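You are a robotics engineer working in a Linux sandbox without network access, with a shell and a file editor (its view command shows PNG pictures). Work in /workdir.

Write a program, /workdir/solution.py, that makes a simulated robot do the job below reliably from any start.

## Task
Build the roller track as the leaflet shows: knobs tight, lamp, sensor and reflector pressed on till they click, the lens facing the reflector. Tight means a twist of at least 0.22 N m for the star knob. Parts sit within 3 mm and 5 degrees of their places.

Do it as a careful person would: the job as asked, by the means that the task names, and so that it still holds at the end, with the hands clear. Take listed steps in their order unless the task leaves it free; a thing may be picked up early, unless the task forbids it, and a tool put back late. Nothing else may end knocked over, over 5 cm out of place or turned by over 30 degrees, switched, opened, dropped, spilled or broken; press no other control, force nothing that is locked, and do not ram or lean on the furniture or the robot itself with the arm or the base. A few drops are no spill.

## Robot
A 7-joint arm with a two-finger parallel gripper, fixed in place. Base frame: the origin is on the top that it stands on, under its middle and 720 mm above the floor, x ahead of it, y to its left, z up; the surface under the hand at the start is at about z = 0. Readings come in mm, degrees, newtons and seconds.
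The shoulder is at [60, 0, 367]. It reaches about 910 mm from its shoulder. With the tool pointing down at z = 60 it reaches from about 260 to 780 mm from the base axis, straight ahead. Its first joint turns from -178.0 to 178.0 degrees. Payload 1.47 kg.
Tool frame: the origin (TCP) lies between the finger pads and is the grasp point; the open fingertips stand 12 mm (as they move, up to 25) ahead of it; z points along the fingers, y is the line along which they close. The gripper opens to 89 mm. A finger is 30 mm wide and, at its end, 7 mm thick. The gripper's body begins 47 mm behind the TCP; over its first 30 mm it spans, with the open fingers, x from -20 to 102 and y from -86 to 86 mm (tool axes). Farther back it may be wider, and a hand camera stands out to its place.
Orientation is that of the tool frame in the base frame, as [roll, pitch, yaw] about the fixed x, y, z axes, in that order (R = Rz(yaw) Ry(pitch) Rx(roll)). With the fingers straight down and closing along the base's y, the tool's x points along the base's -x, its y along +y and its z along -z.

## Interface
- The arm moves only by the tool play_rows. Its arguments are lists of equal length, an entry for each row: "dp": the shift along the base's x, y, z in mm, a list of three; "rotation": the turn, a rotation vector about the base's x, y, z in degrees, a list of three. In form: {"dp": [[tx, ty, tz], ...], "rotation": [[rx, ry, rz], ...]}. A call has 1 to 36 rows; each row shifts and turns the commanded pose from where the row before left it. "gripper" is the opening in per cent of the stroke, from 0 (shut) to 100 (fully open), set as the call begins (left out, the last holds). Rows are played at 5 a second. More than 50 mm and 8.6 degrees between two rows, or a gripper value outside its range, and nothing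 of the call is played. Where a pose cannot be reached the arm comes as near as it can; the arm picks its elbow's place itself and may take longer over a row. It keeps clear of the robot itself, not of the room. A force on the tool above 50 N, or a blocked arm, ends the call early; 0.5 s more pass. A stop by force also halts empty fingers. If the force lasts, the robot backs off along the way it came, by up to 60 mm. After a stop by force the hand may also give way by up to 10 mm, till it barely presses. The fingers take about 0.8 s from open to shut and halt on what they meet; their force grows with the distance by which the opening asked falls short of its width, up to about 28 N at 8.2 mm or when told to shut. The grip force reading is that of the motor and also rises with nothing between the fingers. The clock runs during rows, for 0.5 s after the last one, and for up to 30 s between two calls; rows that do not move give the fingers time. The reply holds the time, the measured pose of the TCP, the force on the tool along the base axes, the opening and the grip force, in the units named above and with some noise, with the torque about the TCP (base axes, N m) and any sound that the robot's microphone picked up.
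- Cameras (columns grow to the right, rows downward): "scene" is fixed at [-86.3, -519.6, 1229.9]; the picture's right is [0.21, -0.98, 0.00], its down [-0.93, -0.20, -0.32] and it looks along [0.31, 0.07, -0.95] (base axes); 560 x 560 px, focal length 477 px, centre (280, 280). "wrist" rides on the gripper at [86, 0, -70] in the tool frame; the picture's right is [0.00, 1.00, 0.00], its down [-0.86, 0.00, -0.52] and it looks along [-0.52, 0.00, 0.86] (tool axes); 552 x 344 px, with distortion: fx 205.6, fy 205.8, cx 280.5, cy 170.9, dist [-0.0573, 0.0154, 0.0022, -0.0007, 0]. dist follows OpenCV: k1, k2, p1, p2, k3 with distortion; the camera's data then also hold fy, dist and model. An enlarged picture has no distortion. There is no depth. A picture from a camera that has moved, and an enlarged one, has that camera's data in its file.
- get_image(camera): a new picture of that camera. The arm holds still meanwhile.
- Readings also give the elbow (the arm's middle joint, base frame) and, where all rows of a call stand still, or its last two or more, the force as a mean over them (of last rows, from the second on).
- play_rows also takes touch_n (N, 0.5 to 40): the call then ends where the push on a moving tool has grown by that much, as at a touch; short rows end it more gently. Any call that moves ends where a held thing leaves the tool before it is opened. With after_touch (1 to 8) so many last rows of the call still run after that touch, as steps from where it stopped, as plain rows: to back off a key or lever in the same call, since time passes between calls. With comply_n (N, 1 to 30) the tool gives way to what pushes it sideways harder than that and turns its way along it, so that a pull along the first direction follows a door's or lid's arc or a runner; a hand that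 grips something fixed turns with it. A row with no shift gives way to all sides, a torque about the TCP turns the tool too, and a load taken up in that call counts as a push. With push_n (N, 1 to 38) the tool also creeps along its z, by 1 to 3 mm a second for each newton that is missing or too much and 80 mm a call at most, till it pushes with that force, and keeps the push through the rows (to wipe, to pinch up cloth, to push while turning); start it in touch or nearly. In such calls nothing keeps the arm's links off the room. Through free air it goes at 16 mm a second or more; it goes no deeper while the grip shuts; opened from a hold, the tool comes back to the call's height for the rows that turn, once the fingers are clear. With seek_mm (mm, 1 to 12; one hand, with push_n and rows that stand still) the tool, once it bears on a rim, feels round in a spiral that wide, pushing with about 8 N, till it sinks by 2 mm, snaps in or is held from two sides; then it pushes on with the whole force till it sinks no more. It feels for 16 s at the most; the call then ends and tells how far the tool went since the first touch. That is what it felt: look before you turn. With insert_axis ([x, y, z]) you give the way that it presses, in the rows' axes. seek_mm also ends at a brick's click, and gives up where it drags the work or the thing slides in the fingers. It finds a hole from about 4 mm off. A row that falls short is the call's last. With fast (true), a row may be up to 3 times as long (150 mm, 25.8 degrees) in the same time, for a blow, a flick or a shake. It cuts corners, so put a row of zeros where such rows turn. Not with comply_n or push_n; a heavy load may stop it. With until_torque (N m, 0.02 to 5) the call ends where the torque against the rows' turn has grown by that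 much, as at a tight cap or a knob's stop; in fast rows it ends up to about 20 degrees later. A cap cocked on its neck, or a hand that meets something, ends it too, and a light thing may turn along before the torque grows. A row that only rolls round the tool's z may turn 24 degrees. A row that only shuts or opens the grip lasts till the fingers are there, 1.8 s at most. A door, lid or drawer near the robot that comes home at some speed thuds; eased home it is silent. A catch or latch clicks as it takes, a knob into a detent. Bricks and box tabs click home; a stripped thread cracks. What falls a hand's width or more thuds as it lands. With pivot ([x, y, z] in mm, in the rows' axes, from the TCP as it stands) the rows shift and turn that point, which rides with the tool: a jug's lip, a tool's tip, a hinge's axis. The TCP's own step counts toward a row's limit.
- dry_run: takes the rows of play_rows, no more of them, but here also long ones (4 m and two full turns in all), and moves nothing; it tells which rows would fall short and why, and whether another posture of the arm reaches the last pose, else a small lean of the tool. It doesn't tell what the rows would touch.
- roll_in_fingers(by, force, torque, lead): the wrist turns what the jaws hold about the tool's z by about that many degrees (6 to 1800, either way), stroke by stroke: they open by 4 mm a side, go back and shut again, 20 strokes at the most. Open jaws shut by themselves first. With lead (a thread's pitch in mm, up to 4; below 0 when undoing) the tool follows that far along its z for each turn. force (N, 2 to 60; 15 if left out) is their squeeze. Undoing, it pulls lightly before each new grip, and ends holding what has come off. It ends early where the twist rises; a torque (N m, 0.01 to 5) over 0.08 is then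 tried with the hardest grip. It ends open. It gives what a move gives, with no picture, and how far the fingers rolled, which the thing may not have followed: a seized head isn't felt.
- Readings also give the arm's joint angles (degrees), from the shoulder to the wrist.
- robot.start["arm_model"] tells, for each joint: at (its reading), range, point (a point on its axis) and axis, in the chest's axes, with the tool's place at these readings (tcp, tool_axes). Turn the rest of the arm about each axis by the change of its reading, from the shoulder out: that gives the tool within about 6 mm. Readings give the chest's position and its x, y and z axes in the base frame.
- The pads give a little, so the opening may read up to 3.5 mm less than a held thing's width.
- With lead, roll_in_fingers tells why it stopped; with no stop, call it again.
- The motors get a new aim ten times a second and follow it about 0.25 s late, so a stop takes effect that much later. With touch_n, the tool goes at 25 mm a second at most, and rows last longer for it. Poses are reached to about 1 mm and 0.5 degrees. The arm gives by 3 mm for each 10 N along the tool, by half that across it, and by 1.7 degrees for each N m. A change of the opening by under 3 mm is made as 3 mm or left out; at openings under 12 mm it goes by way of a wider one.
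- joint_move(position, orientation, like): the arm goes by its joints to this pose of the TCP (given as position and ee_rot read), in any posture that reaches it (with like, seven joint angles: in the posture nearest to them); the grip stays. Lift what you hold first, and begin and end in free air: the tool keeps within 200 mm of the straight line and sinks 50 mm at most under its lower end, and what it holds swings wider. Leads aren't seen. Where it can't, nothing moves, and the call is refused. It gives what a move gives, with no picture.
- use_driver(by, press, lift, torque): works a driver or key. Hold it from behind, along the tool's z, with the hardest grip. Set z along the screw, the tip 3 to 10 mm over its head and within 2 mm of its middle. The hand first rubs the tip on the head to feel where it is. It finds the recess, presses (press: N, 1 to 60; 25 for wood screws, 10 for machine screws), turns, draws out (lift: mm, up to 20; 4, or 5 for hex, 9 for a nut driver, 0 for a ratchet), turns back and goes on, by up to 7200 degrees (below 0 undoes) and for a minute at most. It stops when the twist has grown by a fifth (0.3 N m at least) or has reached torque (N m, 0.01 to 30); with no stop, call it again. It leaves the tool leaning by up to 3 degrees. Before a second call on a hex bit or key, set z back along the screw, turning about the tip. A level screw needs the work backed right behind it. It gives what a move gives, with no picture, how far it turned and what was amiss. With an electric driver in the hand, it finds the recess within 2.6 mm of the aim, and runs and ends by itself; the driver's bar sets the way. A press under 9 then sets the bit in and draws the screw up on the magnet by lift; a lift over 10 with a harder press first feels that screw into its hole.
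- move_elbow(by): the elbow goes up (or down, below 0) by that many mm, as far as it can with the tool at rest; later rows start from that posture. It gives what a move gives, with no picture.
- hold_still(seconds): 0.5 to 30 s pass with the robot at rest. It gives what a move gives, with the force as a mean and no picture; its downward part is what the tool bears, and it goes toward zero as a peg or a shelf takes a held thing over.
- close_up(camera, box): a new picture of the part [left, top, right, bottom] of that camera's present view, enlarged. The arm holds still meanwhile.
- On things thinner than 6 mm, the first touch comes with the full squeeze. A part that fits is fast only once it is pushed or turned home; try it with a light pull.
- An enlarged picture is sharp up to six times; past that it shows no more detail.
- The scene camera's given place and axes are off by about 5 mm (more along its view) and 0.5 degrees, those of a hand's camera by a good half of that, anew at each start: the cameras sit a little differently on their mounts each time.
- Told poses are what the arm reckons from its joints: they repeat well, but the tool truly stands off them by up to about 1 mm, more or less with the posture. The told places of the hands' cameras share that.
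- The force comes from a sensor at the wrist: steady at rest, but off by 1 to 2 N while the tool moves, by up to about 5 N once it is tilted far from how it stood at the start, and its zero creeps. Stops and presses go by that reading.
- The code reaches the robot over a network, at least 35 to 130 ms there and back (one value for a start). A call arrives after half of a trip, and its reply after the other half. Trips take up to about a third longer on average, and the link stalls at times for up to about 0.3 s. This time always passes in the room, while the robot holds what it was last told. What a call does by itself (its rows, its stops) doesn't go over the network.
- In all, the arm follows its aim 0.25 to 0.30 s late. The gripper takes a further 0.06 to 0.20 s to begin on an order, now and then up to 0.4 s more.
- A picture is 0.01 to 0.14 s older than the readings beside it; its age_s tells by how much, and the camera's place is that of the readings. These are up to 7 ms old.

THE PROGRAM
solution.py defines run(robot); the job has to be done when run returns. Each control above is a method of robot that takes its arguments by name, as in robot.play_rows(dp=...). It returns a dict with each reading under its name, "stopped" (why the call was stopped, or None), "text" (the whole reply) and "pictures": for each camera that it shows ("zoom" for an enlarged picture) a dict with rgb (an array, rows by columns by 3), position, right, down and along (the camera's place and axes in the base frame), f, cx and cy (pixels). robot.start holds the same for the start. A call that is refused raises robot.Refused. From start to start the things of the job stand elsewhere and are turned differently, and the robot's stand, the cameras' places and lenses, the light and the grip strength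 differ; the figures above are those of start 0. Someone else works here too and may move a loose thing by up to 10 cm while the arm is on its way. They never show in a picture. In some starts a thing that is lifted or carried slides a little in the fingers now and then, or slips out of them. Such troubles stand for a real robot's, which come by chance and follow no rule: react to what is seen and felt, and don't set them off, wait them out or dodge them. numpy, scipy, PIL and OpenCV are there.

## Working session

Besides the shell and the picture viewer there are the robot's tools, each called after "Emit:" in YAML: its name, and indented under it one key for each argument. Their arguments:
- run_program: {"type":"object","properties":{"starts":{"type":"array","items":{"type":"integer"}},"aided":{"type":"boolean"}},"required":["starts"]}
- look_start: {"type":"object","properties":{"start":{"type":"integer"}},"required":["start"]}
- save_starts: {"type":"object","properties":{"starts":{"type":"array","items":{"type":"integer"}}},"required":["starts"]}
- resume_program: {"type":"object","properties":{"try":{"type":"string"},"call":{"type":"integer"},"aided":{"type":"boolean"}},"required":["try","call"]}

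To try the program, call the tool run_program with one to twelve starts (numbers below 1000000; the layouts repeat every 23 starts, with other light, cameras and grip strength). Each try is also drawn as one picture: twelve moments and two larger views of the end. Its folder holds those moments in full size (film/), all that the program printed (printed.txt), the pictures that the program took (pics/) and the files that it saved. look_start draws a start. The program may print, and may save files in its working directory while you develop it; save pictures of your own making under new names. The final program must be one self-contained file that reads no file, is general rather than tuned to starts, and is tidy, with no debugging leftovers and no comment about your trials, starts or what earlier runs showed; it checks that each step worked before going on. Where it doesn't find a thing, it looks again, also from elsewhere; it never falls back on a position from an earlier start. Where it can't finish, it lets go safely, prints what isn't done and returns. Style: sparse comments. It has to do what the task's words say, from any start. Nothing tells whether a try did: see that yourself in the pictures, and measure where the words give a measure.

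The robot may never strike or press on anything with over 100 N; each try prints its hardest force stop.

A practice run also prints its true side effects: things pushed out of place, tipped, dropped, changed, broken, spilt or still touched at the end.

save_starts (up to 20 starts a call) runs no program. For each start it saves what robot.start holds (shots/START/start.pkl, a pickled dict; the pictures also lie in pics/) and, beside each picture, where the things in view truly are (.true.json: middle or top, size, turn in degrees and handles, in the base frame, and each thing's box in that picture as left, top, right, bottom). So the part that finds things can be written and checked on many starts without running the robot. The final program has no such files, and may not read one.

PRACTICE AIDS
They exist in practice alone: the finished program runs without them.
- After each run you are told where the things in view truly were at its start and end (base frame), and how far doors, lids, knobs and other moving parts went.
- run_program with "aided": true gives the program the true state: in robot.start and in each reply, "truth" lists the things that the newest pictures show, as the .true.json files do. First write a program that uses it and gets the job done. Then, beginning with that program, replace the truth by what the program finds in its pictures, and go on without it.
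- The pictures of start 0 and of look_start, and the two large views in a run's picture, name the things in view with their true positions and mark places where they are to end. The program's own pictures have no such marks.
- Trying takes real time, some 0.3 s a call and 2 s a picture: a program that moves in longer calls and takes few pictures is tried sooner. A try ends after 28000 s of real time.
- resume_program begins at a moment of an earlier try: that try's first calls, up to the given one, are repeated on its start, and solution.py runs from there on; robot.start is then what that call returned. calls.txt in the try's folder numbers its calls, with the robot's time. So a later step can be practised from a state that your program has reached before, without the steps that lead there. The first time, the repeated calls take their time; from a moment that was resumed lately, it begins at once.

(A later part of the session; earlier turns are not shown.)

```bash
cd /workdir; cat src/f_plan.py
```

```text
# ---------------------------------------------------------------- planning

BACK_OFF = 75.0
REGRIP, DRAG, RIGHTING = 6.0, 7.0, 25.0  # the costs of setting a part down anew, of dragging it, and of each turn toward upright
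ROUGH = 11.0
STEEPEST = 58.0


class Hold:
    """Where the pads take a part: a point, the line across (or the axis of a round piece), the width there,
    and how far the fingertips pass that point. A hold with a max_tilt is good for fitting the part.
    Its style is "flat", "round", "rough" (the part may turn as the fingers shut) or "scrape" (they slide on the table)."""

    def __init__(self, centre, line, width, bites, cost=0.0, max_tilt=-1, style="flat"):
        self.centre, self.line, self.width = np.array(centre, float), line, width
        self.bites, self.cost, self.max_tilt, self.style = bites, cost, max_tilt, style
        self.least = 8 if style == "rough" else 0.6 * width
        self.floor = -2 if style == "scrape" else 1.9


ROLLER_HOLDS = [Hold((x, 0, 0), X, 30, (11, 8, 5.5), abs(x) / 10, 30 if abs(x) < 30 else -1, "round")
                for x in (0, 15, -15, 32, -32, 47, -47)]
ROLLER_HOLDS += [Hold((x, 0, 0), X, 8, (9, 6), abs(x) / 10, style="round") for x in (72.5, -72.5, 75, -75)]
HOLDS = {
    "steel roller": ROLLER_HOLDS,
    "brake roller": ROLLER_HOLDS,
    "guide rail": [Hold((x, -20, 14), Y, 4, (5, 2, -1, -4), abs(x) / 12, -1 if x else 48) for x in (0, 25, -25, 50, -50)]
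    + [Hold((x, 12, 1.5), Z, 3, (8, 4), abs(x) / 12) for x in (0, 40, -40)]
    + [Hold((x, 0, 5.5), unit((0, 4, -1)), 45.4, [1.3], 5 + abs(x) / 12, style="scrape") for x in (0, 30, -30)],
    "star knob": [Hold((0, 0, 28), Z, 30, (6, 3, 0.5), 0, 24, "round"), Hold((0, 0, 24), Z, 30, (12, 6), 0.5, style="round"),
                  Hold((0, 0, 9), Z, 16, (6, 3), style="round")],
    "end stop": [Hold((x, 0, 30), Y, 24, (16, 10, 4, 0), abs(x) / 10, -1 if x else 24) for x in (0, 20, -20, 42, -42)]
    + [Hold((x, 0, 22.5), Z, 45, (8, 4), 1) for x in (15, -15)],
    "reflector": [Hold((0, 0.1, 41), Y, 9, (15, 11, 7, 3), 0, 30), Hold((0, 0, 36), X, 30, (12, 7, 3), 1),
                  Hold((0, 0, 40), Z, 26, (12, 7), 2.5, style="round")],
    "light sensor": [Hold((0, 0, 38), X, 22, (18, 13, 8, 3), 0, 30), Hold((0, 1.8, 33), Y, 35, (12, 7, 3), 1),
                     Hold((0, 0, 36), Z, 30, (12, 7), 2.5, style="round")],
    "signal lamp": [Hold((0, 0, 28), Z, 30, (10, 7, 4), 0, 24, "round")],
}
SYMMETRY = {"steel roller": 180, "brake roller": 180, "end stop": 180, "star knob": 15, "signal lamp": 15}


def rough_holds(thing, yaw):
    """Holds across the top of a small part's outline, for where it lies wedged."""
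    if thing.is_long:
        return
    points = part_points(thing.kind, True)
    depths = (points @ thing.T[2, :3]).max() - points @ thing.T[2, :3]
    for way, depth in itertools.product(yaw + np.arange(0, 180, 15), (26, 19, 13, 8)):
        axes = thing.T[:3, :3].T @ turn(Z, way)
        top = points[depths < depth] @ axes
        low, high = top.min(0), top.max(0)
        yield Hold(axes @ (low + high) / 2, axes[:, 0], high[0] - low[0], [depth / 2], ROUGH + (26 - depth) / 3, style="rough")


def crowding(gap):
    return 8 / gap - 1 if gap > 0.7 else np.inf


def strain(q):
    """The cost of a posture with the wrist nearly straight, where the arm winds itself up, or with the elbow shut."""
    return 2 * ramp(q[5], 22, -8) + ramp(q[3], 171, 177) + max(0, abs(q[6]) - 130) / 30


def tool_poses(kind, in_hand, place):
    """The tool's poses that put a held part at a place."""
    in_hand = unrolled(in_hand, -Z) if "roller" in kind else in_hand
    return [place @ flat(0, 0, 0, yaw) @ inv(in_hand) for yaw in range(0, 360, SYMMETRY.get(kind, 360))]


class Grasp:
    """The tool's pose and opening for taking a part, and the rest on which the part can then be set down."""

    def __init__(self, T, hold, opening, in_hand, direct, rest, lift, cost):
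        self.T, self.hold, self.opening, self.in_hand = T, hold, opening, in_hand
        self.direct, self.rest, self.lift, self.cost = direct, rest, lift, cost

    @property
    def above(self):
        return shifted(self.T, -BACK_OFF * self.T[:3, 2])


class World:
    """What is known of the table, and which moves it allows."""

    def __init__(self, kin, frame, ground, fixtures):
        self.kin, self.frame, self.ground = kin, frame, ground
        self.fixtures = [(STAND, np.eye(4))] + fixtures
        self.things = []
        self.hardships = {}

    @property
    def middle(self):
        return put(self.frame, (40, 0, 0))

    def bodies(self, *without):
        return [(FRAME_BULK, self.frame), *self.fixtures] + [(t.bulk, t.T) for t in self.things if t not in without]

    def loose(self, kind=None):
        return [t for t in self.things if not t.fitted and kind in (None, t.kind)]

    def in_frame(self, thing):
        return clearance(thing.points, [(FRAME_SPACE, self.frame)], 1) < 0

    def missing(self, kind):
        return KINDS[kind].count - sum(t.kind == kind for t in self.things)

    def masks(self):
        return [body for body in self.fixtures if body[0] is not TRAY_BULK]

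    def lookalikes(self, kind, *without):
        """The pieces of known things that have a kind's colours."""
        tones = KINDS[kind].tones.replace("white", "steel").split()
        return [(s, t.T) for t in self.things if t not in without for s in t.shape.solids if s.tone.replace("white", "steel") in tones]

    def search(self, views, kind, centre, half, count, *without):
        """Where parts of a kind may lie, best first. Known things are blanked out, unless that leaves nothing clear."""
        found, alike = [], self.lookalikes(kind, *without)
        for masks in [alike, []] if alike else [[]]:
            chart = Chart(views, centre, half, 3 if half < 250 else 4, self.masks() + masks)
            found += search(chart, kind, self.bodies(*without), count, self.ground.holds(chart.xy))
            if any(t.score > KINDS[kind].clear for t in found):
                break
        return sorted(found, key=lambda t: -t.score)

    def intrusion(self, points):
        """How deep the points reach into things that have no name."""
        return max(0.0, (self.ground.chart.at(self.ground.clutter, points) - points[:, 2]).max())

    def posture(self, T, seed=None):
        q = self.kin.solve(T, seed) if self.kin.may_reach(T) else None
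        if q is None:
            return None
        forearm = np.linspace(*self.kin.forward(q)[1][[3, 5]], 8)
        return q if clearance(forearm, self.fixtures[1:], 70) > 65 else None

    def elbow_room(self, T):
        return clearance(T[None, :3, 3], [body for body in self.fixtures if body[0] is WALL], 300)

    def reaches(self, *poses):
        return all(self.posture(T) is not None for T in poses)

    def is_free(self, T, opening=STROKE):
        return self.reaches(T) and clearance(put(T, hand_points(opening, False)), self.bodies(), 20) >= 20

    def viewpoints(self, point):
        """Tool poses and openings with which the camera sees a point from three sides."""
        offset = point - self.kin.shoulder
        for spins in ((-115, -70, -160), (0, 35, -35), (115, 70, 160)):
            for side, spin, lean, distance in itertools.product((0, 20, -20), spins, (0, 18, -18, 34, 48), (140, 200)):
                T = self.kin.from_polar(heading(offset), norm(offset[:2]), point[2], side, -lean, spin) @ pose((25, 0, -distance))
                in_sight = clearance(np.linspace(put(T, CAMERA), point, 20)[:-3], self.masks(), 8) >= 8
                if opening := in_sight and next((w for w in (STROKE, 20) if self.is_free(T, w)), None):
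                    yield T, opening
                    break

    def hardship(self, thing, target):
        """The least that fitting a part at a target costs. Near the shoulder, the hand has to be tilted for it."""
        key, hold, best = target.tobytes(), HOLDS[thing.kind][0], 9.0
        if key not in self.hardships:
            square = pose(hold.centre, DOWN @ turn(Z, 90 * ((hold.line @ X == 1) != (hold.style == "round"))))
            for tilt, yaw, bite in itertools.product(sorted(range(-hold.max_tilt, hold.max_tilt + 1, 6), key=abs), (0, 180), hold.bites):
                if abs(tilt) / 10 < best - 0.3:
                    in_hand = inv(square @ flat(0, 0, 0, yaw) @ pose(R=turn(Y, tilt)) @ pose((0, 0, bite - tip_depth(hold.width))))
                    best = min(best, abs(tilt) / 10 + (hold.bites[0] - bite) / 4 + self.seating(thing, in_hand, hold.width, target)[0])
            self.hardships[key] = best
        return self.hardships[key]

    def stances(self, thing, hardship, worst):
        """Rows of (cost, hold, tool axes, lean, slide along the pads, whether good for fitting, rest), cheapest first."""
        rows, axes, level = [], thing.T[:3, :3], thing.rest[1]
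        for hold in [*HOLDS[thing.kind], *rough_holds(thing, heading(self.frame[:3, 0]))]:
            line, leans, tilts = axes @ hold.line, range(-36, 37, 6), range(-180, 180, 6)
            slides = (0, 4, -4, 8, -8, 12, -12) if level else [0] if thing.is_long else (0, 7, -7)
            if hold.style == "rough":
                across, leans, tilts = [(line, 0), (-line, 0)], (0, 12, -12), range(-48, 49, 12)
                slides = (0, 4, -4, 8, -8, 12, -12)
            elif hold.style == "round" and abs(line[2]) > 0.7:
                across = [(axes @ turn(Z, a) @ Y, 0.06 * abs(wrap(a, 60)) * (thing.kind == "star knob")) for a in range(0, 360, 15)]
                leans = range(-18, 19, 6)
            elif hold.style == "round":
                across = [(s * turn(line, a) @ unit(np.cross(line, Z)), abs(a) / 12) for a in range(-32, 33, 8) for s in (1, -1)]
                leans = [0]
            else:
                across = [(line, 0), (-line, 0)] * int(abs(line[2]) < 0.7)
                leans = [0] if hold.style == "scrape" else leans
            for (y, cost), tilt in itertools.product(across, tilts):
                z = -Z if hold.style == "rough" else unit(np.cross(y, np.cross(y, axes @ (Z + 0.001 * X))))
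                R = np.c_[np.cross(y, z), y, z] @ turn(Y, tilt)
                slant = angle(R[:, 2], -Z + y[2] * y)
                if slant > STEEPEST:
                    continue
                reach = {"rough": 0, "scrape": STEEPEST + 7}.get(hold.style, STEEPEST)
                rests = [rest for rest in KINDS[thing.kind].rests if reach and angle(R[:, 2] @ axes, rest[0]) < reach]
                rest = min(rests + [(-axes[2], level + 0.01)], key=lambda rest: rest[1])
                cost += hold.cost + slant / 10 + RIGHTING * rest[1] + 4 * abs(y @ axes @ rest[0]) * (level > 0)
                for lean, slide in itertools.product(leans, slides) if cost - hardship < worst else ():
                    fits = abs(tilt) <= hold.max_tilt and not slide
                    extra = abs(lean) / 5 + (lean / 12) ** 2 + abs(slide) / 4 + (-hardship if fits else REGRIP)
                    rows.append((cost + extra, hold, R, lean, slide, fits, rest))
        return sorted(rows, key=lambda row: row[0])

    def grasp(self, thing, target=None, ignore=(), near=None, worst=36.0):
        """The best way to take a thing; direct if it can be fitted at the target in that grip."""
        bodies = [b for b in self.bodies(thing, *ignore) if norm(put(b[1], b[0].centre) - thing.centre) < b[0].radius + 380]
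        best, seats, hardship = None, {}, 0 if target is None else self.hardship(thing, target)
        worst += RIGHTING * thing.rest[1]
        for cost, hold, R, lean, slide, fits, rest in self.stances(thing, hardship, worst):
            if cost >= worst:
                break
            square, hand = pose(put(thing.T, hold.centre), R), hand_points(round(hold.width))
            if near is not None:
                cost += min(angle(R[:, 0], near[:3, 0]) / 100, 0.8)
            for bite in hold.bites:
                offset = pose((slide, 0, bite - tip_depth(hold.width)))
                T, in_hand = square @ pose(R=turn(X, lean)) @ offset, inv(square @ offset) @ thing.T
                total = cost + (hold.bites[0] - bite) / 4 + 5 * sum(row_count(T, failed, 10) < 1.5 for failed in thing.failed)
                if total >= worst or not self.kin.may_reach(T):
                    continue
                shut = put(T, hand)
                if shut[:, 2].min() < hold.floor or total + crowding(clearance(shut[::5], bodies, 8)) >= worst:
                    continue
                drop = max(0, 1.9 - put(tool_poses(thing.kind, in_hand, resting(thing.kind, rest[0]))[0], hand)[:, 2].min())
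                if drop > 6 or clearance(hand_points(round(hold.width) + 9), [(thing.shape, in_hand)], 2) < 1.4:
                    continue
                total += drop / 2
                direct = fits and target is not None
                if direct:
                    key = id(hold), bite, *(in_hand[:3, :3] @ hold.line if hold.style == "round" else in_hand.ravel()).round(2)
                    if key not in seats:
                        seats[key] = self.seating(thing, in_hand, hold.width, target)[0]
                    direct = seats[key] < REGRIP
                    total += seats[key] if direct else REGRIP + hardship
                fit_cost, opening = self.entry(thing, T, hold.width, bodies, worst - total) if total < worst else (0, None)
                if opening is None:
                    continue
                q = self.posture(T)
                if q is None or self.posture(shifted(T, -BACK_OFF * T[:3, 2]), q) is None:
                    break
                lift_cost, lift = self.exit(thing, T, shut, q, bodies, 0.15 * (hold.style == "rough"))
                total += fit_cost + lift_cost + strain(q) + min(self.intrusion(shut), 80) / 10
                if total < worst:
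                    worst, best = total, Grasp(T, hold, opening, in_hand, direct, rest, lift, total)
        return best

    def entry(self, thing, T, width, bodies, worst):
        """The cost and the opening with which the fingers get down round a thing."""
        best = worst, None
        shut = clearance(put(T, hand_points(round(width))), bodies, 8)
        for spare in (22, 32, 14, 9) if crowding(shut) < worst else ():
            opening = round(width + spare)
            points = swept(put(T, hand_points(opening)), -T[:3, 2], [0, 7, 16, 30, 50, BACK_OFF])
            own = clearance(points[points[:, 2] < 120], [(thing.bulk, thing.T)], 8)
            cost = 0.5 * crowding(own + 1) + (spare != 22) * 0.1
            if cost < best[0]:
                cost += crowding(clearance(points, bodies, shut))
                best = min(best, (cost, opening), key=lambda pair: pair[0])
        return best

    def exit(self, thing, T, hand, q, bodies, give):
        """The cost and the two shifts of the lift: where something is close over or beside the part, it first moves aside."""
        body = thing.points + give * (thing.centre - thing.points)
        body = body[gaps(body, bodies, 1) > 0]  # a peg may stand in it
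        points, best = np.vstack([hand[::2], body]), (np.inf, None)
        needed = clearance(points, bodies, 2) - 1
        for aside in [9 * Z] + [9 * Z + turn(Z, yaw) @ X * distance for distance in (4, 10, 18, 32) for yaw in range(0, 360, 45)]:
            cost = norm(aside[:2]) / 16
            if cost < best[0] - 0.3 and clearance(swept(points, aside, (0.25, 0.5, 0.75, 1)), bodies, 2) >= needed:
                gap = clearance(swept(points + aside, Z, np.arange(3, 58, 3)), bodies, 7)
                cost += crowding(gap + 1) if gap > 0 else 7 - 6 * gap if gap > -1.8 else np.inf
                top = aside + (BACK_OFF - 9) * Z
                if cost < best[0] and (raised := self.posture(shifted(T, top), q)) is not None:
                    best = min(best, (cost + 3 * ramp(raised[3], 171, 177), (aside, top)), key=lambda pair: pair[0])
        return best

    def fingertips(self, thing):
        """The tool's poses with the shut fingertips on top of a thing, the most upright first."""
        bodies, hand, body, poses = self.bodies(thing), hand_points(0), thing.points, []
        offsets = np.outer((0, 25, -25, 50, -50), X) if thing.is_long else np.outer((0, 17, -17), Z)
        if thing.kind == "guide rail" and thing.is_upright:
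            offsets = [(0, 12, 0), (0, 18, 0), (50, 14, 0), (-50, 14, 0)]
        leans = [(0, 0), *itertools.product((15, 30, 42), range(0, 360, 45))]
        for (lean, swing), offset, yaw in itertools.product(leans, offsets, (90, 270, 0, 180)):
            spot = put(thing.T, thing.shape.centre + offset)
            spot[2] = body[norm((body - spot)[:, :2]) < 14, 2].max(initial=3)
            R = turn(turn(Z, swing) @ X, lean) @ turn(Z, heading(thing.T[:3, 0]) + yaw) @ DOWN
            T = pose(spot, R) @ pose((0, 0, -tip_depth(0)))
            T = shifted(T, Z * (spot[2] - put(T, hand)[:, 2].min()))
            if clearance(swept(put(T, hand), Z, range(0, 51, 10)), bodies, 4) > 3 and self.reaches(T, shifted(T, 50 * Z)):
                poses.append(T)
                if len(poses) > 15:
                    break
        return poses

    def drag(self, thing, target, worst):
        """The tool's pose and the shift that best drag a thing to where it is easier to grip, or None.
        Rubber clings and small things topple or roll, so for them that is a last resort."""
        bodies, body, best = self.bodies(thing), thing.points, None
        price = DRAG * (1 + (thing.kind == "brake roller") + 2 * (not thing.is_long)) + 4 * thing.drags
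        if body[:, 2].min() > 9 or worst < price + 1:
            return None
        needed, starts = clearance(body, bodies, 1) - 2, self.fingertips(thing)
        along, square = heading(thing.T[:3, 0]), heading(self.frame[:3, 0])
        for yaw in [along, along + 180, *(square + np.arange(0, 360, 30))]:
            if thing.is_long and thing.kind != "guide rail" and abs(wrap(yaw - along, 180)) > 7:
                continue
            for shift in np.outer((25, 45, 70, 100), turn(Z, yaw) @ X):
                cost, moved = price + norm(shift) / 40, Thing(thing.kind, shifted(thing.T, shift))
                if cost >= worst or clearance(swept(body, shift, np.linspace(0.1, 1, 16)), bodies, 1) < needed:
                    break
                T = next((T for T in starts if self.reaches(shifted(T, shift), shifted(T, shift + 50 * Z))
                          and clearance(swept(put(T, hand_points(0)), shift, np.linspace(0, 1, 8)), bodies, 4) > 3), None)
                if T is None or not self.ground.holds(moved.points).all():
                    break
                if grasp := self.grasp(moved, target, [thing], worst=min(worst - cost, 18)):
                    worst, best = cost + max(grasp.cost - RIGHTING * thing.rest[1], 0) - 0.3, (T, shift)
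        return best

    def obstacle(self, thing, target, worst):
        """The loose neighbour whose removal would make a thing much easier to take, or None."""
        body = thing.points
        apart = {other: clearance(body, [(other.bulk, other.T)], 70) for other in self.loose() if other is not thing}
        for other in sorted(apart, key=apart.get)[:3] if worst > 20 else ():
            if apart[other] < 70 and self.grasp(thing, target, [other], worst=min(worst - 14, 12)) and self.grasp(other, worst=14):
                return other
        return None

    def seat_cost(self, thing, T, width):
        """How hard it is for the hand to come down to a pose and let go there, and the last joint's angle."""
        q = self.posture(T)
        above = None if q is None else self.posture(shifted(T, 45 * Z), q)
        if above is None:
            return np.inf, 0
        points = swept(put(T, hand_points(round(width) + 10)), Z, [0, 12, 30])
        cramped = ramp(np.minimum(above - self.kin.limits[:, 0], self.kin.limits[:, 1] - above)[:6].min(), 3, 0)
        return crowding(1 + clearance(points, self.bodies(thing), 7)) / 3 + 1.5 * cramped, q[6]

    def seating(self, thing, in_hand, width, target, near=None):
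        """The cost and the tool's pose for fitting a held part at the target; the cost is infinite if it can't be."""
        if thing.kind == "star knob":
            T, span = self.stroke(thing, in_hand, target)
            return (240 / span - 1) / 2 if span else np.inf, T
        rows = []
        for T in tool_poses(thing.kind, in_hand, target):
            cost, roll = self.seat_cost(thing, T, width)
            rows.append((cost + max(0, abs(roll) - 110) / 30 + (0 if near is None else abs(roll - near) / 150), T))
        return min(rows, key=lambda row: row[0])

    def stroke(self, knob, in_hand, target):
        """The tool's pose at which the longest clockwise stroke on a knob begins, and that stroke's angle."""
        poses = tool_poses(knob.kind, in_hand, target)[::-1]
        step = 360 // len(poses)
        free = [self.seat_cost(knob, T, 34)[0] < 2 for T in poses] * 2
        runs = [(free[k:k + len(poses)] + [False]).index(False) - 1 for k in range(len(poses))]
        first = int(np.argmax(runs))
        span = int(np.clip(runs[first] * step // 60 * 60, 0, 240))
        return poses[(first + (runs[first] - span // step) // 2) % len(poses)], span

    def parking(self, thing, in_hand, grasp, target):
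        """The tool's pose that sets a held part down on the bare table, where it is easy to take, and the part's; or None."""
        chart, bodies = self.ground.chart, self.bodies(thing)
        free = (self.ground.clutter == 0) & (self.ground.top > 0) & ~chart.covered(bodies, [2, 15, 30, TOP - 2, 80], 4)
        free &= ~chart.covered([(FRAME_SPACE, self.frame)], [TOP + 2], 4)
        room = cv2.distanceTransform(free.astype("u1"), cv2.DIST_L2, 3) * chart.cell
        spots = chart.xy[::2, ::2][room[::2, ::2] > 30]
        outward, is_lying = spots - self.kin.shoulder[:2], grasp.rest[1] > 0
        handy = ((norm(spots - thing.centre[:2]) + norm(spots - self.frame[:2, 3])) / 300
                 + np.clip(np.abs(norm(outward) - 470 - 30 * is_lying) - 130 + 90 * is_lying, 0, None) / 15)
        rest = resting(thing.kind, grasp.rest[0])
        half = np.abs(put(rest, thing.shape.vertices)[:, :2]).max(0)
        spine = np.outer(np.linspace(-1, 1, 9), half - half.min())
        rows = []
        for yaw in range(0, 360, 15):
            least = chart.at(room, spots[:, None] + spine @ turn(Z, yaw)[:2, :2].T).min(1) - half.min()
            cost = handy + np.clip(60 - least, 0, None) / 8 + 4 * np.clip(unit(outward) @ turn(Z, yaw)[:2] @ rest[:3, 2], 0, 1)
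            rows += [(cost[k], flat(*spots[k], 0, yaw) @ rest) for k in np.argsort(cost)[:900:10] if least[k] > 12]
        best, awkward = (np.inf, None), list(thing.bad_places)
        for cost, place in sorted(rows, key=lambda row: row[0]):
            if cost >= best[0] or len(awkward) > 40:
                break
            if any(norm((place - other)[:3, 3]) < 50 and norm(rotvec(place @ inv(other))) < 25 for other in awkward):
                continue
            T = tool_poses(thing.kind, in_hand, place)[0]
            q = self.posture(T)
            if q is None or self.posture(shifted(T, BACK_OFF * Z), q) is None or self.posture(T @ pose((0, 0, -BACK_OFF)), q) is None:
                continue
            hand = put(T, hand_points(round(grasp.hold.width) + 20, False))
            points = np.vstack([swept(hand, Z, [0, 30, BACK_OFF]), swept(hand, -T[:3, 2], [30, BACK_OFF])])
            cost += 3 * crowding(clearance(points, bodies, 20) / 2.5) + abs(q[6]) / 150 + 3 * strain(q) + self.intrusion(hand) / 10
            if cost < best[0] - 0.2:
                if self.grasp(Thing(thing.kind, place), target, [thing], worst=5 - 5 * is_lying) is None:
                    awkward.append(place)
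                    cost += 20
                best = min(best, (cost, (T, place)), key=lambda row: row[0])
        return best[1]

    def route(self, start, roll, goal, load, bodies):
        """The lowest clear path round the shoulder between two poses, for the load's points (tool frame), or None."""
        q = self.kin.solve(goal)
        if q is None:
            return None
        a, b = self.kin.polar(start, roll), self.kin.polar(goal, q[6])

        def margins(poses):
            points = np.vstack([put(T, load) for T in poses])
            return np.array([min(clearance(points, bodies, 16), points[:, 2].min(), 16 - self.intrusion(points) / 4),
                             clearance(points, [body for body in bodies if body[0] is LEAFLET_BULK], 45)])

        needed = np.minimum(margins([start]), margins([goal])) - 1.5
        radii = (0, 280) if min(a[1], b[1]) < 270 else [0]
        ways = [(0, 0, 0), *itertools.product((120, 150, 190, 240, 300, 350, 410), radii, (0, 1))]
        for berth, (height, radius, bulge) in itertools.product((45, 14), ways):
            knots = [a, a.copy(), (a + b) / 2, b.copy(), b]
            for knot in knots[1:4]:
                knot[1:3] = np.maximum(knot[1:3], (radius, height))
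            if bulge:
                knots[2][[1, 3, 4]] = 420, 0, 0
            line = [a]
            for u, v in zip(knots, knots[1:]):
                count = np.abs((v - u) * [np.radians(max(u[1], v[1])), 1, 1, 3, 3, 2.5]).max() / 24
                line += list(np.linspace(u, v, int(np.ceil(count)) + 1)[1:])
            poses = [self.kin.from_polar(*x) for x in line[1:]] or [goal]
            if np.any(margins(poses) < np.minimum(needed, (16, berth))):
                continue
            seed = q
            for T in poses[:0:-2]:
                seed = self.posture(T, seed * [1, 1, 0, 1, 1, 1, 1])
                if seed is None and (seed := self.posture(T)) is None:
                    break
            else:
                return poses
        return None
```

```bash
cd /workdir; cat src/e_arm.py src/z_dbg.py; cat sim.py; cat q.sh
```

```text
# ---------------------------------------------------------------- the arm

DOWN = np.diag([1.0, -1.0, -1.0])
STILL = [0.0, 0.0, 0.0]


class Kinematics:
    """The arm's joints, with the elbow kept upright."""

    def __init__(self, start):
        model = start["arm_model"]
        chest = pose(start["chest position"], np.array(start["chest axes"]).T)
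        self.at = np.array(model["at"])
        self.points = put(chest, model["point"])
        self.axes = unit(np.array(model["axis"]) @ chest[:3, :3].T)
        self.tool = chest @ pose(model["tcp"], np.array(model["tool_axes"]).T)
        self.limits = np.array(model["range"]) + np.outer([5, 5, 5, 4, 20, 5, 12], [1, -1])
        self.limits[3, 0] = 24
        self.shoulder = self.points[1]

    def forward(self, q):
        R, t, points, axes = np.eye(3), np.zeros(3), np.empty((7, 3)), np.empty((7, 3))
        for k in range(7):
            points[k], axes[k] = R @ self.points[k] + t, R @ self.axes[k]
            R = R @ turn(self.axes[k], q[k] - self.at[k])
            t = points[k] - R @ self.points[k]
        return pose(t, R) @ self.tool, points, axes

    def may_reach(self, T):
        wrist = T[:3, 3] - 247 * T[:3, 2] - self.shoulder
        return norm(wrist - 76 * unit(wrist - (wrist @ T[:3, 2]) * T[:3, 2])) < 655

    def solve(self, T, seed=None):
        """The joint angles for a pose, or None."""
        if seed is None:
            wrist = T[:3, 3] - 247 * T[:3, 2] - self.shoulder
            bend = np.degrees(np.arccos(np.clip((norm(wrist) - 76) / 660, 0.2, 0.97)))
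            lift = 85 - bend - np.degrees(np.arcsin(unit(wrist)[2]))
            spin = wrap(heading(wrist) - heading(T[:3, 0]))
            q = np.array([heading(wrist), lift, 0, 2 * bend + 10, 0, max(170 - lift - 2 * bend, 25), spin])
        else:
            q = np.array(seed, float)
        for _ in range(25):
            now, points, axes = self.forward(q)
            R = T[:3, :3] @ now[:3, :3].T
            error = np.r_[(T[:3, 3] - now[:3, 3]) / 300, (R - R.T)[[2, 0, 1], [1, 2, 0]] / 2]
            if np.abs(error).max() < 1e-3:
                return q if np.all((q > self.limits[:, 0]) & (q < self.limits[:, 1])) and np.trace(R) > 2 else None
            J = np.r_[np.cross(axes, now[:3, 3] - points).T / 300, axes.T]
            J[:, 2] *= 0.15
            step = J.T @ np.linalg.solve(J @ J.T + 1e-4 * np.eye(6), error)
            step[2] *= 0.15
            q += np.degrees(step) * min(1, 0.4 / np.abs(step).max())
        return None

    def polar(self, T, roll):
        """Bearing, radius, height, lean (two angles) and the spin nearest to the last joint's angle."""
        p = T[:3, 3] - self.shoulder * [1, 1, 0]
        R = turn(Z, -heading(p)) @ T[:3, :3]
        lean = unit(np.cross(-Z, R[:, 2])) * angle(-Z, R[:, 2])
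        spin = -heading(Rotation.from_rotvec(-lean, degrees=True).apply(R[:, 0]))
        return np.array([heading(p), norm(p[:2]), p[2], lean[0], lean[1], roll + wrap(spin - roll)])

    def from_polar(self, bearing, radius, height, lean_x, lean_y, spin):
        lean = Rotation.from_rotvec([lean_x, lean_y, 0], degrees=True).as_matrix()
        return flat(*self.shoulder[:2], 0, bearing) @ pose((radius, 0, height), lean @ turn(Z, -spin) @ DOWN)

    def perch(self, bearing, spin):
        """A pose high over the table, with the upper arm about upright."""
        return self.from_polar(bearing, 430, 380, 0, 0, spin)


def between(A, B, share):
    R = Rotation.from_rotvec(rotvec(B @ inv(A)) * share, degrees=True).as_matrix()
    return pose(A[:3, 3] + share * (B[:3, 3] - A[:3, 3]), R @ A[:3, :3])


def row_count(A, B, step):
    return max(norm(B[:3, 3] - A[:3, 3]) / step, norm(rotvec(B @ inv(A))) / 8.0)


class Arm:
    def __init__(self, robot):
        self.robot = robot
        self.state = robot.start
        self.kin = Kinematics(robot.start)
        self.mount = np.eye(4)
        self.table = np.zeros(3)
        self.camera = View(robot.start["pictures"]["wrist"])
        self.camera_place = inv(self.T) @ self.camera.told
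        self.sounds = []

    @property
    def T(self):
        return pose(self.state["position"], Rotation.from_euler("xyz", self.state["ee_rot"], degrees=True).as_matrix())

    @property
    def joints(self):
        return np.array(self.state["joint angles"])

    @property
    def is_wound(self):
        return abs(self.joints[2]) > 55 or abs(self.joints[4]) > 115

    @property
    def width(self):
        return self.state["grip_width"]

    @property
    def twist(self):
        """The clockwise twist that the hand gives."""
        return self.state["torque"][2]

    @property
    def force(self):
        return np.array(self.state.get("mean force", self.state["contact_force"]), float)

    def call(self, name, **arguments):
        self.state = getattr(self.robot, name)(**arguments)
        self.sounds += [str(self.state["heard"])] if "heard" in self.state else []
        trace(self, name, arguments)
        return self.state["stopped"]

    def rows(self, shifts, turns=None, opening=None, **options):
        """Plays rows, in as many calls as they need; gives the reason of a stop."""
        shifts = np.array(shifts, float).reshape(-1, 3)
        turns = np.zeros_like(shifts) if turns is None else np.array(turns, float)
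        if opening is not None:
            options["gripper"] = float(np.clip(100 * opening / STROKE, 0, 100))
        for k in np.array_split(np.arange(len(shifts)), (len(shifts) + 35) // 36):
            if self.call("play_rows", dp=shifts[k].tolist(), rotation=turns[k].tolist(), **options):
                break
        return self.state["stopped"]

    def steps(self, path, step, start=None):
        """Rows along the poses, starting and ending gently."""
        path = [self.T if start is None else start, *path]
        marks = np.cumsum([0] + [row_count(a, b, step) + 1e-6 for a, b in zip(path, path[1:])])
        count = int(np.ceil(marks[-1]))
        pace = np.ones(count) if count < 3 else np.r_[0.4, np.ones(count), 0.4]
        poses = [path[0]]
        for mark in np.cumsum(pace) / pace.sum() * marks[-1]:
            k = min(np.searchsorted(marks, mark), len(path) - 1)
            poses.append(between(path[k - 1], path[k], (mark - marks[k - 1]) / (marks[k] - marks[k - 1])))
        return ([b[:3, 3] - a[:3, 3] for a, b in zip(poses, poses[1:])],
                [rotvec(b @ inv(a)) for a, b in zip(poses, poses[1:])])

    def follow(self, path, step=40, **options):
        return self.rows(*self.steps(path, step), **options)

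    def push(self, force, rows=6, **options):
        return self.rows([STILL] * rows, push_n=force, insert_axis=[0, 0, -1], **options)

    def swivel(self, point, degrees, step, sink=0.0, **options):
        """Turns the tool clockwise about the vertical through a point."""
        count = int(abs(degrees) / step - 0.01) + 1
        poses = [flat(*point[:2], -sink * k, -degrees * k) @ flat(*-point[:2]) @ self.T for k in np.linspace(0, 1, count + 1)]
        return self.rows(np.diff([T[:3, 3] for T in poses], axis=0), [-Z * degrees / count] * count, **options)

    def grip(self, opening):
        self.rows([STILL], opening=opening)

    def wait(self, seconds=0.5):
        self.call("hold_still", seconds=seconds)

    def reposture(self, T):
        """Swings the joints to the plain posture for a pose, in stages if it won't go at once."""
        for stages in (1, 2, 4):
            with contextlib.suppress(self.robot.Refused):
                for q in np.linspace(self.joints, self.kin.solve(T), stages + 1)[1:]:
                    stage = self.kin.forward(q)[0]
                    self.call("joint_move", position=stage[:3, 3].tolist(), like=q.tolist(),
                              orientation=Rotation.from_matrix(stage[:3, :3]).as_euler("xyz", degrees=True).tolist())
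                return

    def picture(self, box):
        picture = self.robot.close_up(camera="wrist", box=[int(b) for b in box])["pictures"]["zoom"]
        view = View(picture, self.mount, self.T, round(self.width))
        view.table = self.table
        record(picture, self)
        return view

    def look(self, points):
        """An enlarged picture that takes in the points, as far as the camera sees them."""
        self.camera.told = self.T @ self.camera_place
        size = self.camera.size
        pixels = np.clip(self.camera.project(points), 0, size)
        low, high = pixels.min(0), pixels.max(0)
        half = np.minimum(np.maximum((high - low) / 2 + 8, 30), (170, 130))
        half = np.minimum(np.maximum(half, half[::-1] * 0.7), size / 2)
        middle = np.clip((low + high) / 2, half, size - half)
        return self.picture([*(middle - half), *(middle + half)])
import pickle, time
SHOTS = []
JOB = []
SHORT = False
LOG = None
def log(*a):
    global LOG
    if LOG is None: LOG = open('log.txt', 'w')
    print(*a, file=LOG, flush=True)
def record(picture, arm):
    p = dict(picture); p['tool'] = arm.T; p['width'] = round(arm.width); p['mount'] = arm.mount.copy(); p['table'] = arm.table.copy(); p['t'] = arm.state['t']; p['truth'] = getattr(arm.robot, 'truth', None); p['held'] = JOB and JOB[0].held and (JOB[0].held.kind, JOB[0].in_hand)
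    log(f'    # picture {len(SHOTS)}')
    SHOTS.append(p)
def trace(arm, name, a):
    r = arm.state
    o = {k: (round(v, 1) if isinstance(v, float) else v) for k, v in a.items() if k not in ('dp', 'rotation', 'like', 'position', 'orientation')}
    d = np.round(np.sum(a['dp'], 0), 1).tolist() if 'dp' in a else ''
    extra = {k: v for k, v in r.items() if k not in ('stopped', 'text', 't', 'position', 'ee_rot', 'contact_force', 'torque', 'grip_width', 'gripper_force', 'joint angles', 'elbow', "joints allow a turn about the tool's z of", 'chest position', 'chest axes', 'truth', 'pictures', 'mean force', 'stops so far')}
    log(f"    . {r['t']} {name[:5]} {d} {o} p{r['position']} r{r['ee_rot']} F{r.get('mean force', r['contact_force'])} T{r['torque']} w{r['grip_width']}/{r['gripper_force']} q{np.round(r['joint angles']).astype(int).tolist()} {r['stopped'] or ''} {extra or ''}".replace(', ', ' '))
def dump():
    pickle.dump([p | dict(rgb=cv2.imencode('.webp', p['rgb'], [cv2.IMWRITE_WEBP_QUALITY, 101])[1]) for p in SHOTS], open('shots.pkl', 'wb'))
SHOWN = []
def show(v, items, blockers=()):
    im = v.rgb.copy()
    for shape, T in items:
        eye = put(inv(T), v.eye); P, _, _, _, _, con = shape.outline(eye, 6 * norm(eye - shape.centre) / v.f); P = put(T, P)
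        ok = ~v.hidden(P, blockers) & v.shows(P)
        for (a, b), c in zip(v.project(P[ok]), con[ok]):
            cv2.circle(im, (int(a * 16), int(b * 16)), 14, (0, 255, 0) if c else (255, 0, 255), -1, cv2.LINE_AA, 4)
    cv2.imwrite(f'fit{len(SHOTS) - 1:03d}.jpg', im[..., ::-1])
class Counted:
    truth = None
    def __init__(self, robot, n=0): self.r, self.n, self.start, self.Refused = robot, n, robot.start, robot.Refused
    def __getattr__(self, name):
        def f(**a):
            self.n += 1
            if self.n > 1500: raise RuntimeError('too many calls')
            r = getattr(self.r, name)(**a); self.truth = r.get('truth')
            return r
        return f
def checkpoint(job, k):
    w = job.world; views, clear = w.ground.chart.views, w.ground.chart.clear; w.ground.chart.views = w.ground.chart.clear = []
    d = dict(k=k, calls=job.arm.robot.n, frame=w.frame, ground=w.ground.__dict__ | dict(chart=w.ground.chart.__dict__), fixtures=[(b is LEAFLET_BULK, T) for b, T in w.fixtures[1:] if b is not WALL],
             things=[(t.kind, t.T, t.fitted) for t in w.things], mount=job.arm.mount, table=job.arm.table, start=job.arm.robot.start,
             steps=[w.things.index(s.thing) if s.thing else None for s in job.steps])
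    pickle.dump(d, open(f'state{k:02d}.pkl', 'wb')); log(f'STEP {k} {job.steps[k].kind if k < 16 else "end"} calls {job.arm.robot.n} t {job.arm.state["t"]}')
    w.ground.chart.views, w.ground.chart.clear = views, clear
def restore(robot, path):
    d = pickle.load(open(path, 'rb')); r = Counted(robot, d['calls']); r.start = d['start']; job = Job(r)
    job.arm.mount[:] = d['mount']; job.arm.table[:] = d['table']; job.arm.wait()
    job.world = world_from(d, job.kin); job.surveyed = True
    for s, k in zip(job.steps, d['steps']): s.thing = None if k is None else job.world.things[k]
    return job
def world_from(d, kin=None):
    g = Ground.__new__(Ground); g.__dict__ = dict(d['ground']); g.chart = Chart.__new__(Chart); g.chart.__dict__ = d['ground']['chart']
    w = World(kin or Kinematics(d['start']), d['frame'], g, [(LEAFLET_BULK if l else TRAY_BULK, T) for l, T in d['fixtures']] + [(WALL, T) for l, T in d['fixtures'][:1] if l])
    for kind, T, fitted in d['things']:
        w.things.append(Thing(kind, T)); w.things[-1].fitted = fitted
    return w
RESUME = None
INJECT = {}
_move = Job.move
_rng = np.random.default_rng()
def _inject(self, path, step, **o):
    if self.held and step == 32 and len(path) > 2 and INJECT.get(self.held.kind, 0) > 0 and _rng.random() < INJECT[self.held.kind]:
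        INJECT[self.held.kind] -= 1 if INJECT[self.held.kind] >= 1 else 0.2
        k = _rng.integers(1, len(path)); log('INJECT', self.held.kind, k, len(path))
        _move(self, path[:k], step)
        self.arm.follow(path[k:k + 4], step, opening=self.arm.width + 14)
        self.arm.grip(0)
        self.check_grip()
    _move(self, path, step, **o)
Job.move = _inject
def run(robot):
    import traceback
    job = restore(robot, RESUME) if RESUME else Job(Counted(robot))
    JOB.append(job)
    try:
        job.build()
    except Exception as e:
        log(traceback.format_exc()); print('FAILED', repr(e)[:200], sum(bool(s.thing) for s in job.steps))
    try: job.finish()
    except Exception: log(traceback.format_exc())
    dump()
"""Offline: the job's planning with an ideal arm and perfect sight."""
import sys,time
from dev import *
import dev
from t30 import come_to_rest
STATES={0:'018_start0',1:'020_start1',2:'020_start2',3:'020_start3',4:'020_start4',5:'018_start5',6:'018_start6',7:'018_start7',8:'018_start8',9:'020_start9',10:'020_start10',11:'020_start11'}
STATES|={k:f'025_start{k}' for k in range(12,18)}|{k:f'026_start{k}' for k in range(18,23)}
OUT=[]
def say(*a): OUT.append(' '.join(map(str,a)))
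dev.log=say; dev.TRIES=1
class Refused(Exception): pass
class Rob:
    Refused=Refused
    def __init__(s,start): s.start=start
class SimArm(Arm):
    def __init__(s,start):
        s.robot=Rob(start); s.kin=Kinematics(start); s.sounds=[]; s.pose=s.kin.perch(-20,0); s.q=s.kin.solve(s.pose); s.w=89; s.next=0; s.state={'stopped':None,'torque':[0,0,0]}; s.nrows=0
    T=property(lambda s:s.pose.copy()); joints=property(lambda s:s.q); width=property(lambda s:s.w)
    def call(s,name,**a): return None
    def wait(s,*a): pass
    def rows(s,shifts,turns=None,opening=None,**o):
        shifts=np.array(shifts,float).reshape(-1,3); turns=np.zeros_like(shifts) if turns is None else turns
        if opening is not None: s.w=opening if opening>0 else s.next
        bad=0
        for d,r in zip(shifts,turns):
            s.pose=pose(s.pose[:3,3]+d,twist(np.r_[0,0,0,r])[:3,:3]@s.pose[:3,:3]); s.nrows+=1
            q=s.kin.solve(s.pose,s.q*[1,1,0,1,1,1,1])
            if q is None or abs(q[4])>60 and q[5]<20:
                q2=s.kin.solve(s.pose); q=q if q2 is None else q2
            if q is None: bad+=1
            else: s.q=q
        if bad: say('   SHORT rows',bad,'of',len(shifts),s.pose[:3,3].round(),s.q.round(), sys._getframe(1).f_code.co_name, sys._getframe(2).f_code.co_name, sys._getframe(3).f_code.co_name)
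        s.state['stopped']=None
    def follow(s,path,step=40,**o):
        back={(3,4):5,(8,4):16,(8,3):8}.get((step,o.get('touch_n')),0)
        s.rows(*s.steps(path[:-1]+[shifted(path[-1],back*Z)],step),**o)
        s.state['stopped']='touch' if back else None
        return s.state['stopped']
    def reposture(s,T): s.pose=T.copy(); s.q=s.kin.solve(T)
class Sim(Job):
    def __init__(s,d,w=None):
        s.arm=SimArm(d['start']); s.kin=s.arm.kin; s.steps=leaflet_steps(); s.world=w or world_from(d,s.kin); s.surveyed=True
        s.held=s.grasp=s.in_hand=None; s.focus=np.zeros(3); s.rng=np.random.default_rng(0); s.picks=0; s.hook=None
    def examine(s,thing):
        for T,o in s.world.viewpoints(thing.centre): s.travel(T,o)
        thing.sure=thing.examined=True; thing.T=shifted(thing.T,Z*(21-thing.centre[2])*("roller" in thing.kind and clearance(thing.points,[b for b in s.world.fixtures if b[0] is TRAY_BULK],1)<-2)); say("  examined"); return True
    def sight(s,thing): return True
    def close_view(s,thing): pass
    def confirm(s,*a): pass
    def look_round(s,*a): s.travel(s.kin.perch(-20,80),STROKE)
    def review(s): pass
    def inspect(s): s.held.T=s.arm.T@s.in_hand
    def press(s): say('  press z',s.arm.T[:3,2].round(2),'q',s.arm.q.round())
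    def tighten(s,step):
        span=s.world.stroke(s.held,s.grasp.in_hand,shifted(s.world.frame@step.place,1.5*Z))[1]; say('  span',span,'z',s.arm.T[:3,2].round(2))
        if not span: raise Trouble('no span')
    def take(s,thing,grasp):
        s.arm.next=grasp.hold.width; s.picks+=1; Job.take(s,thing,grasp); s.arm.next=0
    def park(s):
        t=s.held; Job.park(s)
        if not t.is_upright and 'roller' not in t.kind: t.T=come_to_rest(t.kind,t.T,s.rng)
    def install(s,step):
        if s.hook: s.hook(s,step)
        Job.install(s,step)
dev.checkpoint=lambda job,k: say('STEP',k,job.steps[k].kind if k<16 else 'end')
def brief(lines):
    out=[];step=None;last=None
    for l in lines:
        if l.startswith('STEP'): step=l; continue
        if l==last or l.startswith('  touch') or l.startswith('  span') and int(l.split()[1])>60: continue
        last=l
        if l.startswith('  grasp') and 'direct True' in l and float(l.split('cost ')[1].split()[0])<6.5: continue
        if l.startswith('  press') and abs(float(l.split(']')[0].split()[-1]))>.995: continue
        if step: out.append('['+step[5:]+']'); step=None
        out.append(' '.join(l.split()).replace('[ ','[')[:140])
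    return out
def state(k): return pickle.load(open(f'/workdir/runs/{STATES[k]}/state00.pkl','rb'))
def one(k,limit=34,hook=None):
    OUT.clear(); t=time.time(); job=Sim(state(k)); job.hook=hook; res='OK'
    miss={n:job.world.missing(n) for n in KINDS if job.world.missing(n)}
    take=job.take
    def counted(*a):
        if job.picks>limit: raise RuntimeError('too many picks')
        take(*a)
    job.take=counted
    try: job.build()
    except (Trouble,RuntimeError) as e: res=f'FAILED {e}'
    print(f'== layout {k} frame {job.world.frame[:2,3].round()} {res} picks {job.picks} rows {job.arm.nrows} {time.time()-t:.0f}s {miss or ""}')
    for l in brief(OUT)[:int(__import__("os").environ.get("N",14))]: print('    ',l)
    sys.stdout.flush()
if __name__=='__main__':
    for k in sys.argv[1:]: one(int(k))
#!/bin/bash
# only the unusual lines of a run
python3 ls.py $1 "$2" "${3:-ZZZZ}" | grep -v -E 'hand#.* H0 .* (0\.[6-9]|1\.0)[0-9]$|touch \[.* -?[01]\.[0-9] ?\]|confirm.*quality (0\.[6-9]|1).*tones (0\.[6-9]|1)|lump|sight.*score (0\.[5-9]|1)|grasp.*cost -?[0-4]\..*True|known|felt \[.* -?[06]\.[0-9] ?\]|^ frame|touch \[.* ([6-9]|1[0-2])\.[0-9] ?\]' | awk '/^STEP/{s=$2" "$3" "$4;next}{if(s){print "["s"]";s=""};print}' | sed -E 's/stopped in row//; s/; the commanded.*//; s/hold \[0\. 0\. /h[/' | cut -c1-130
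```

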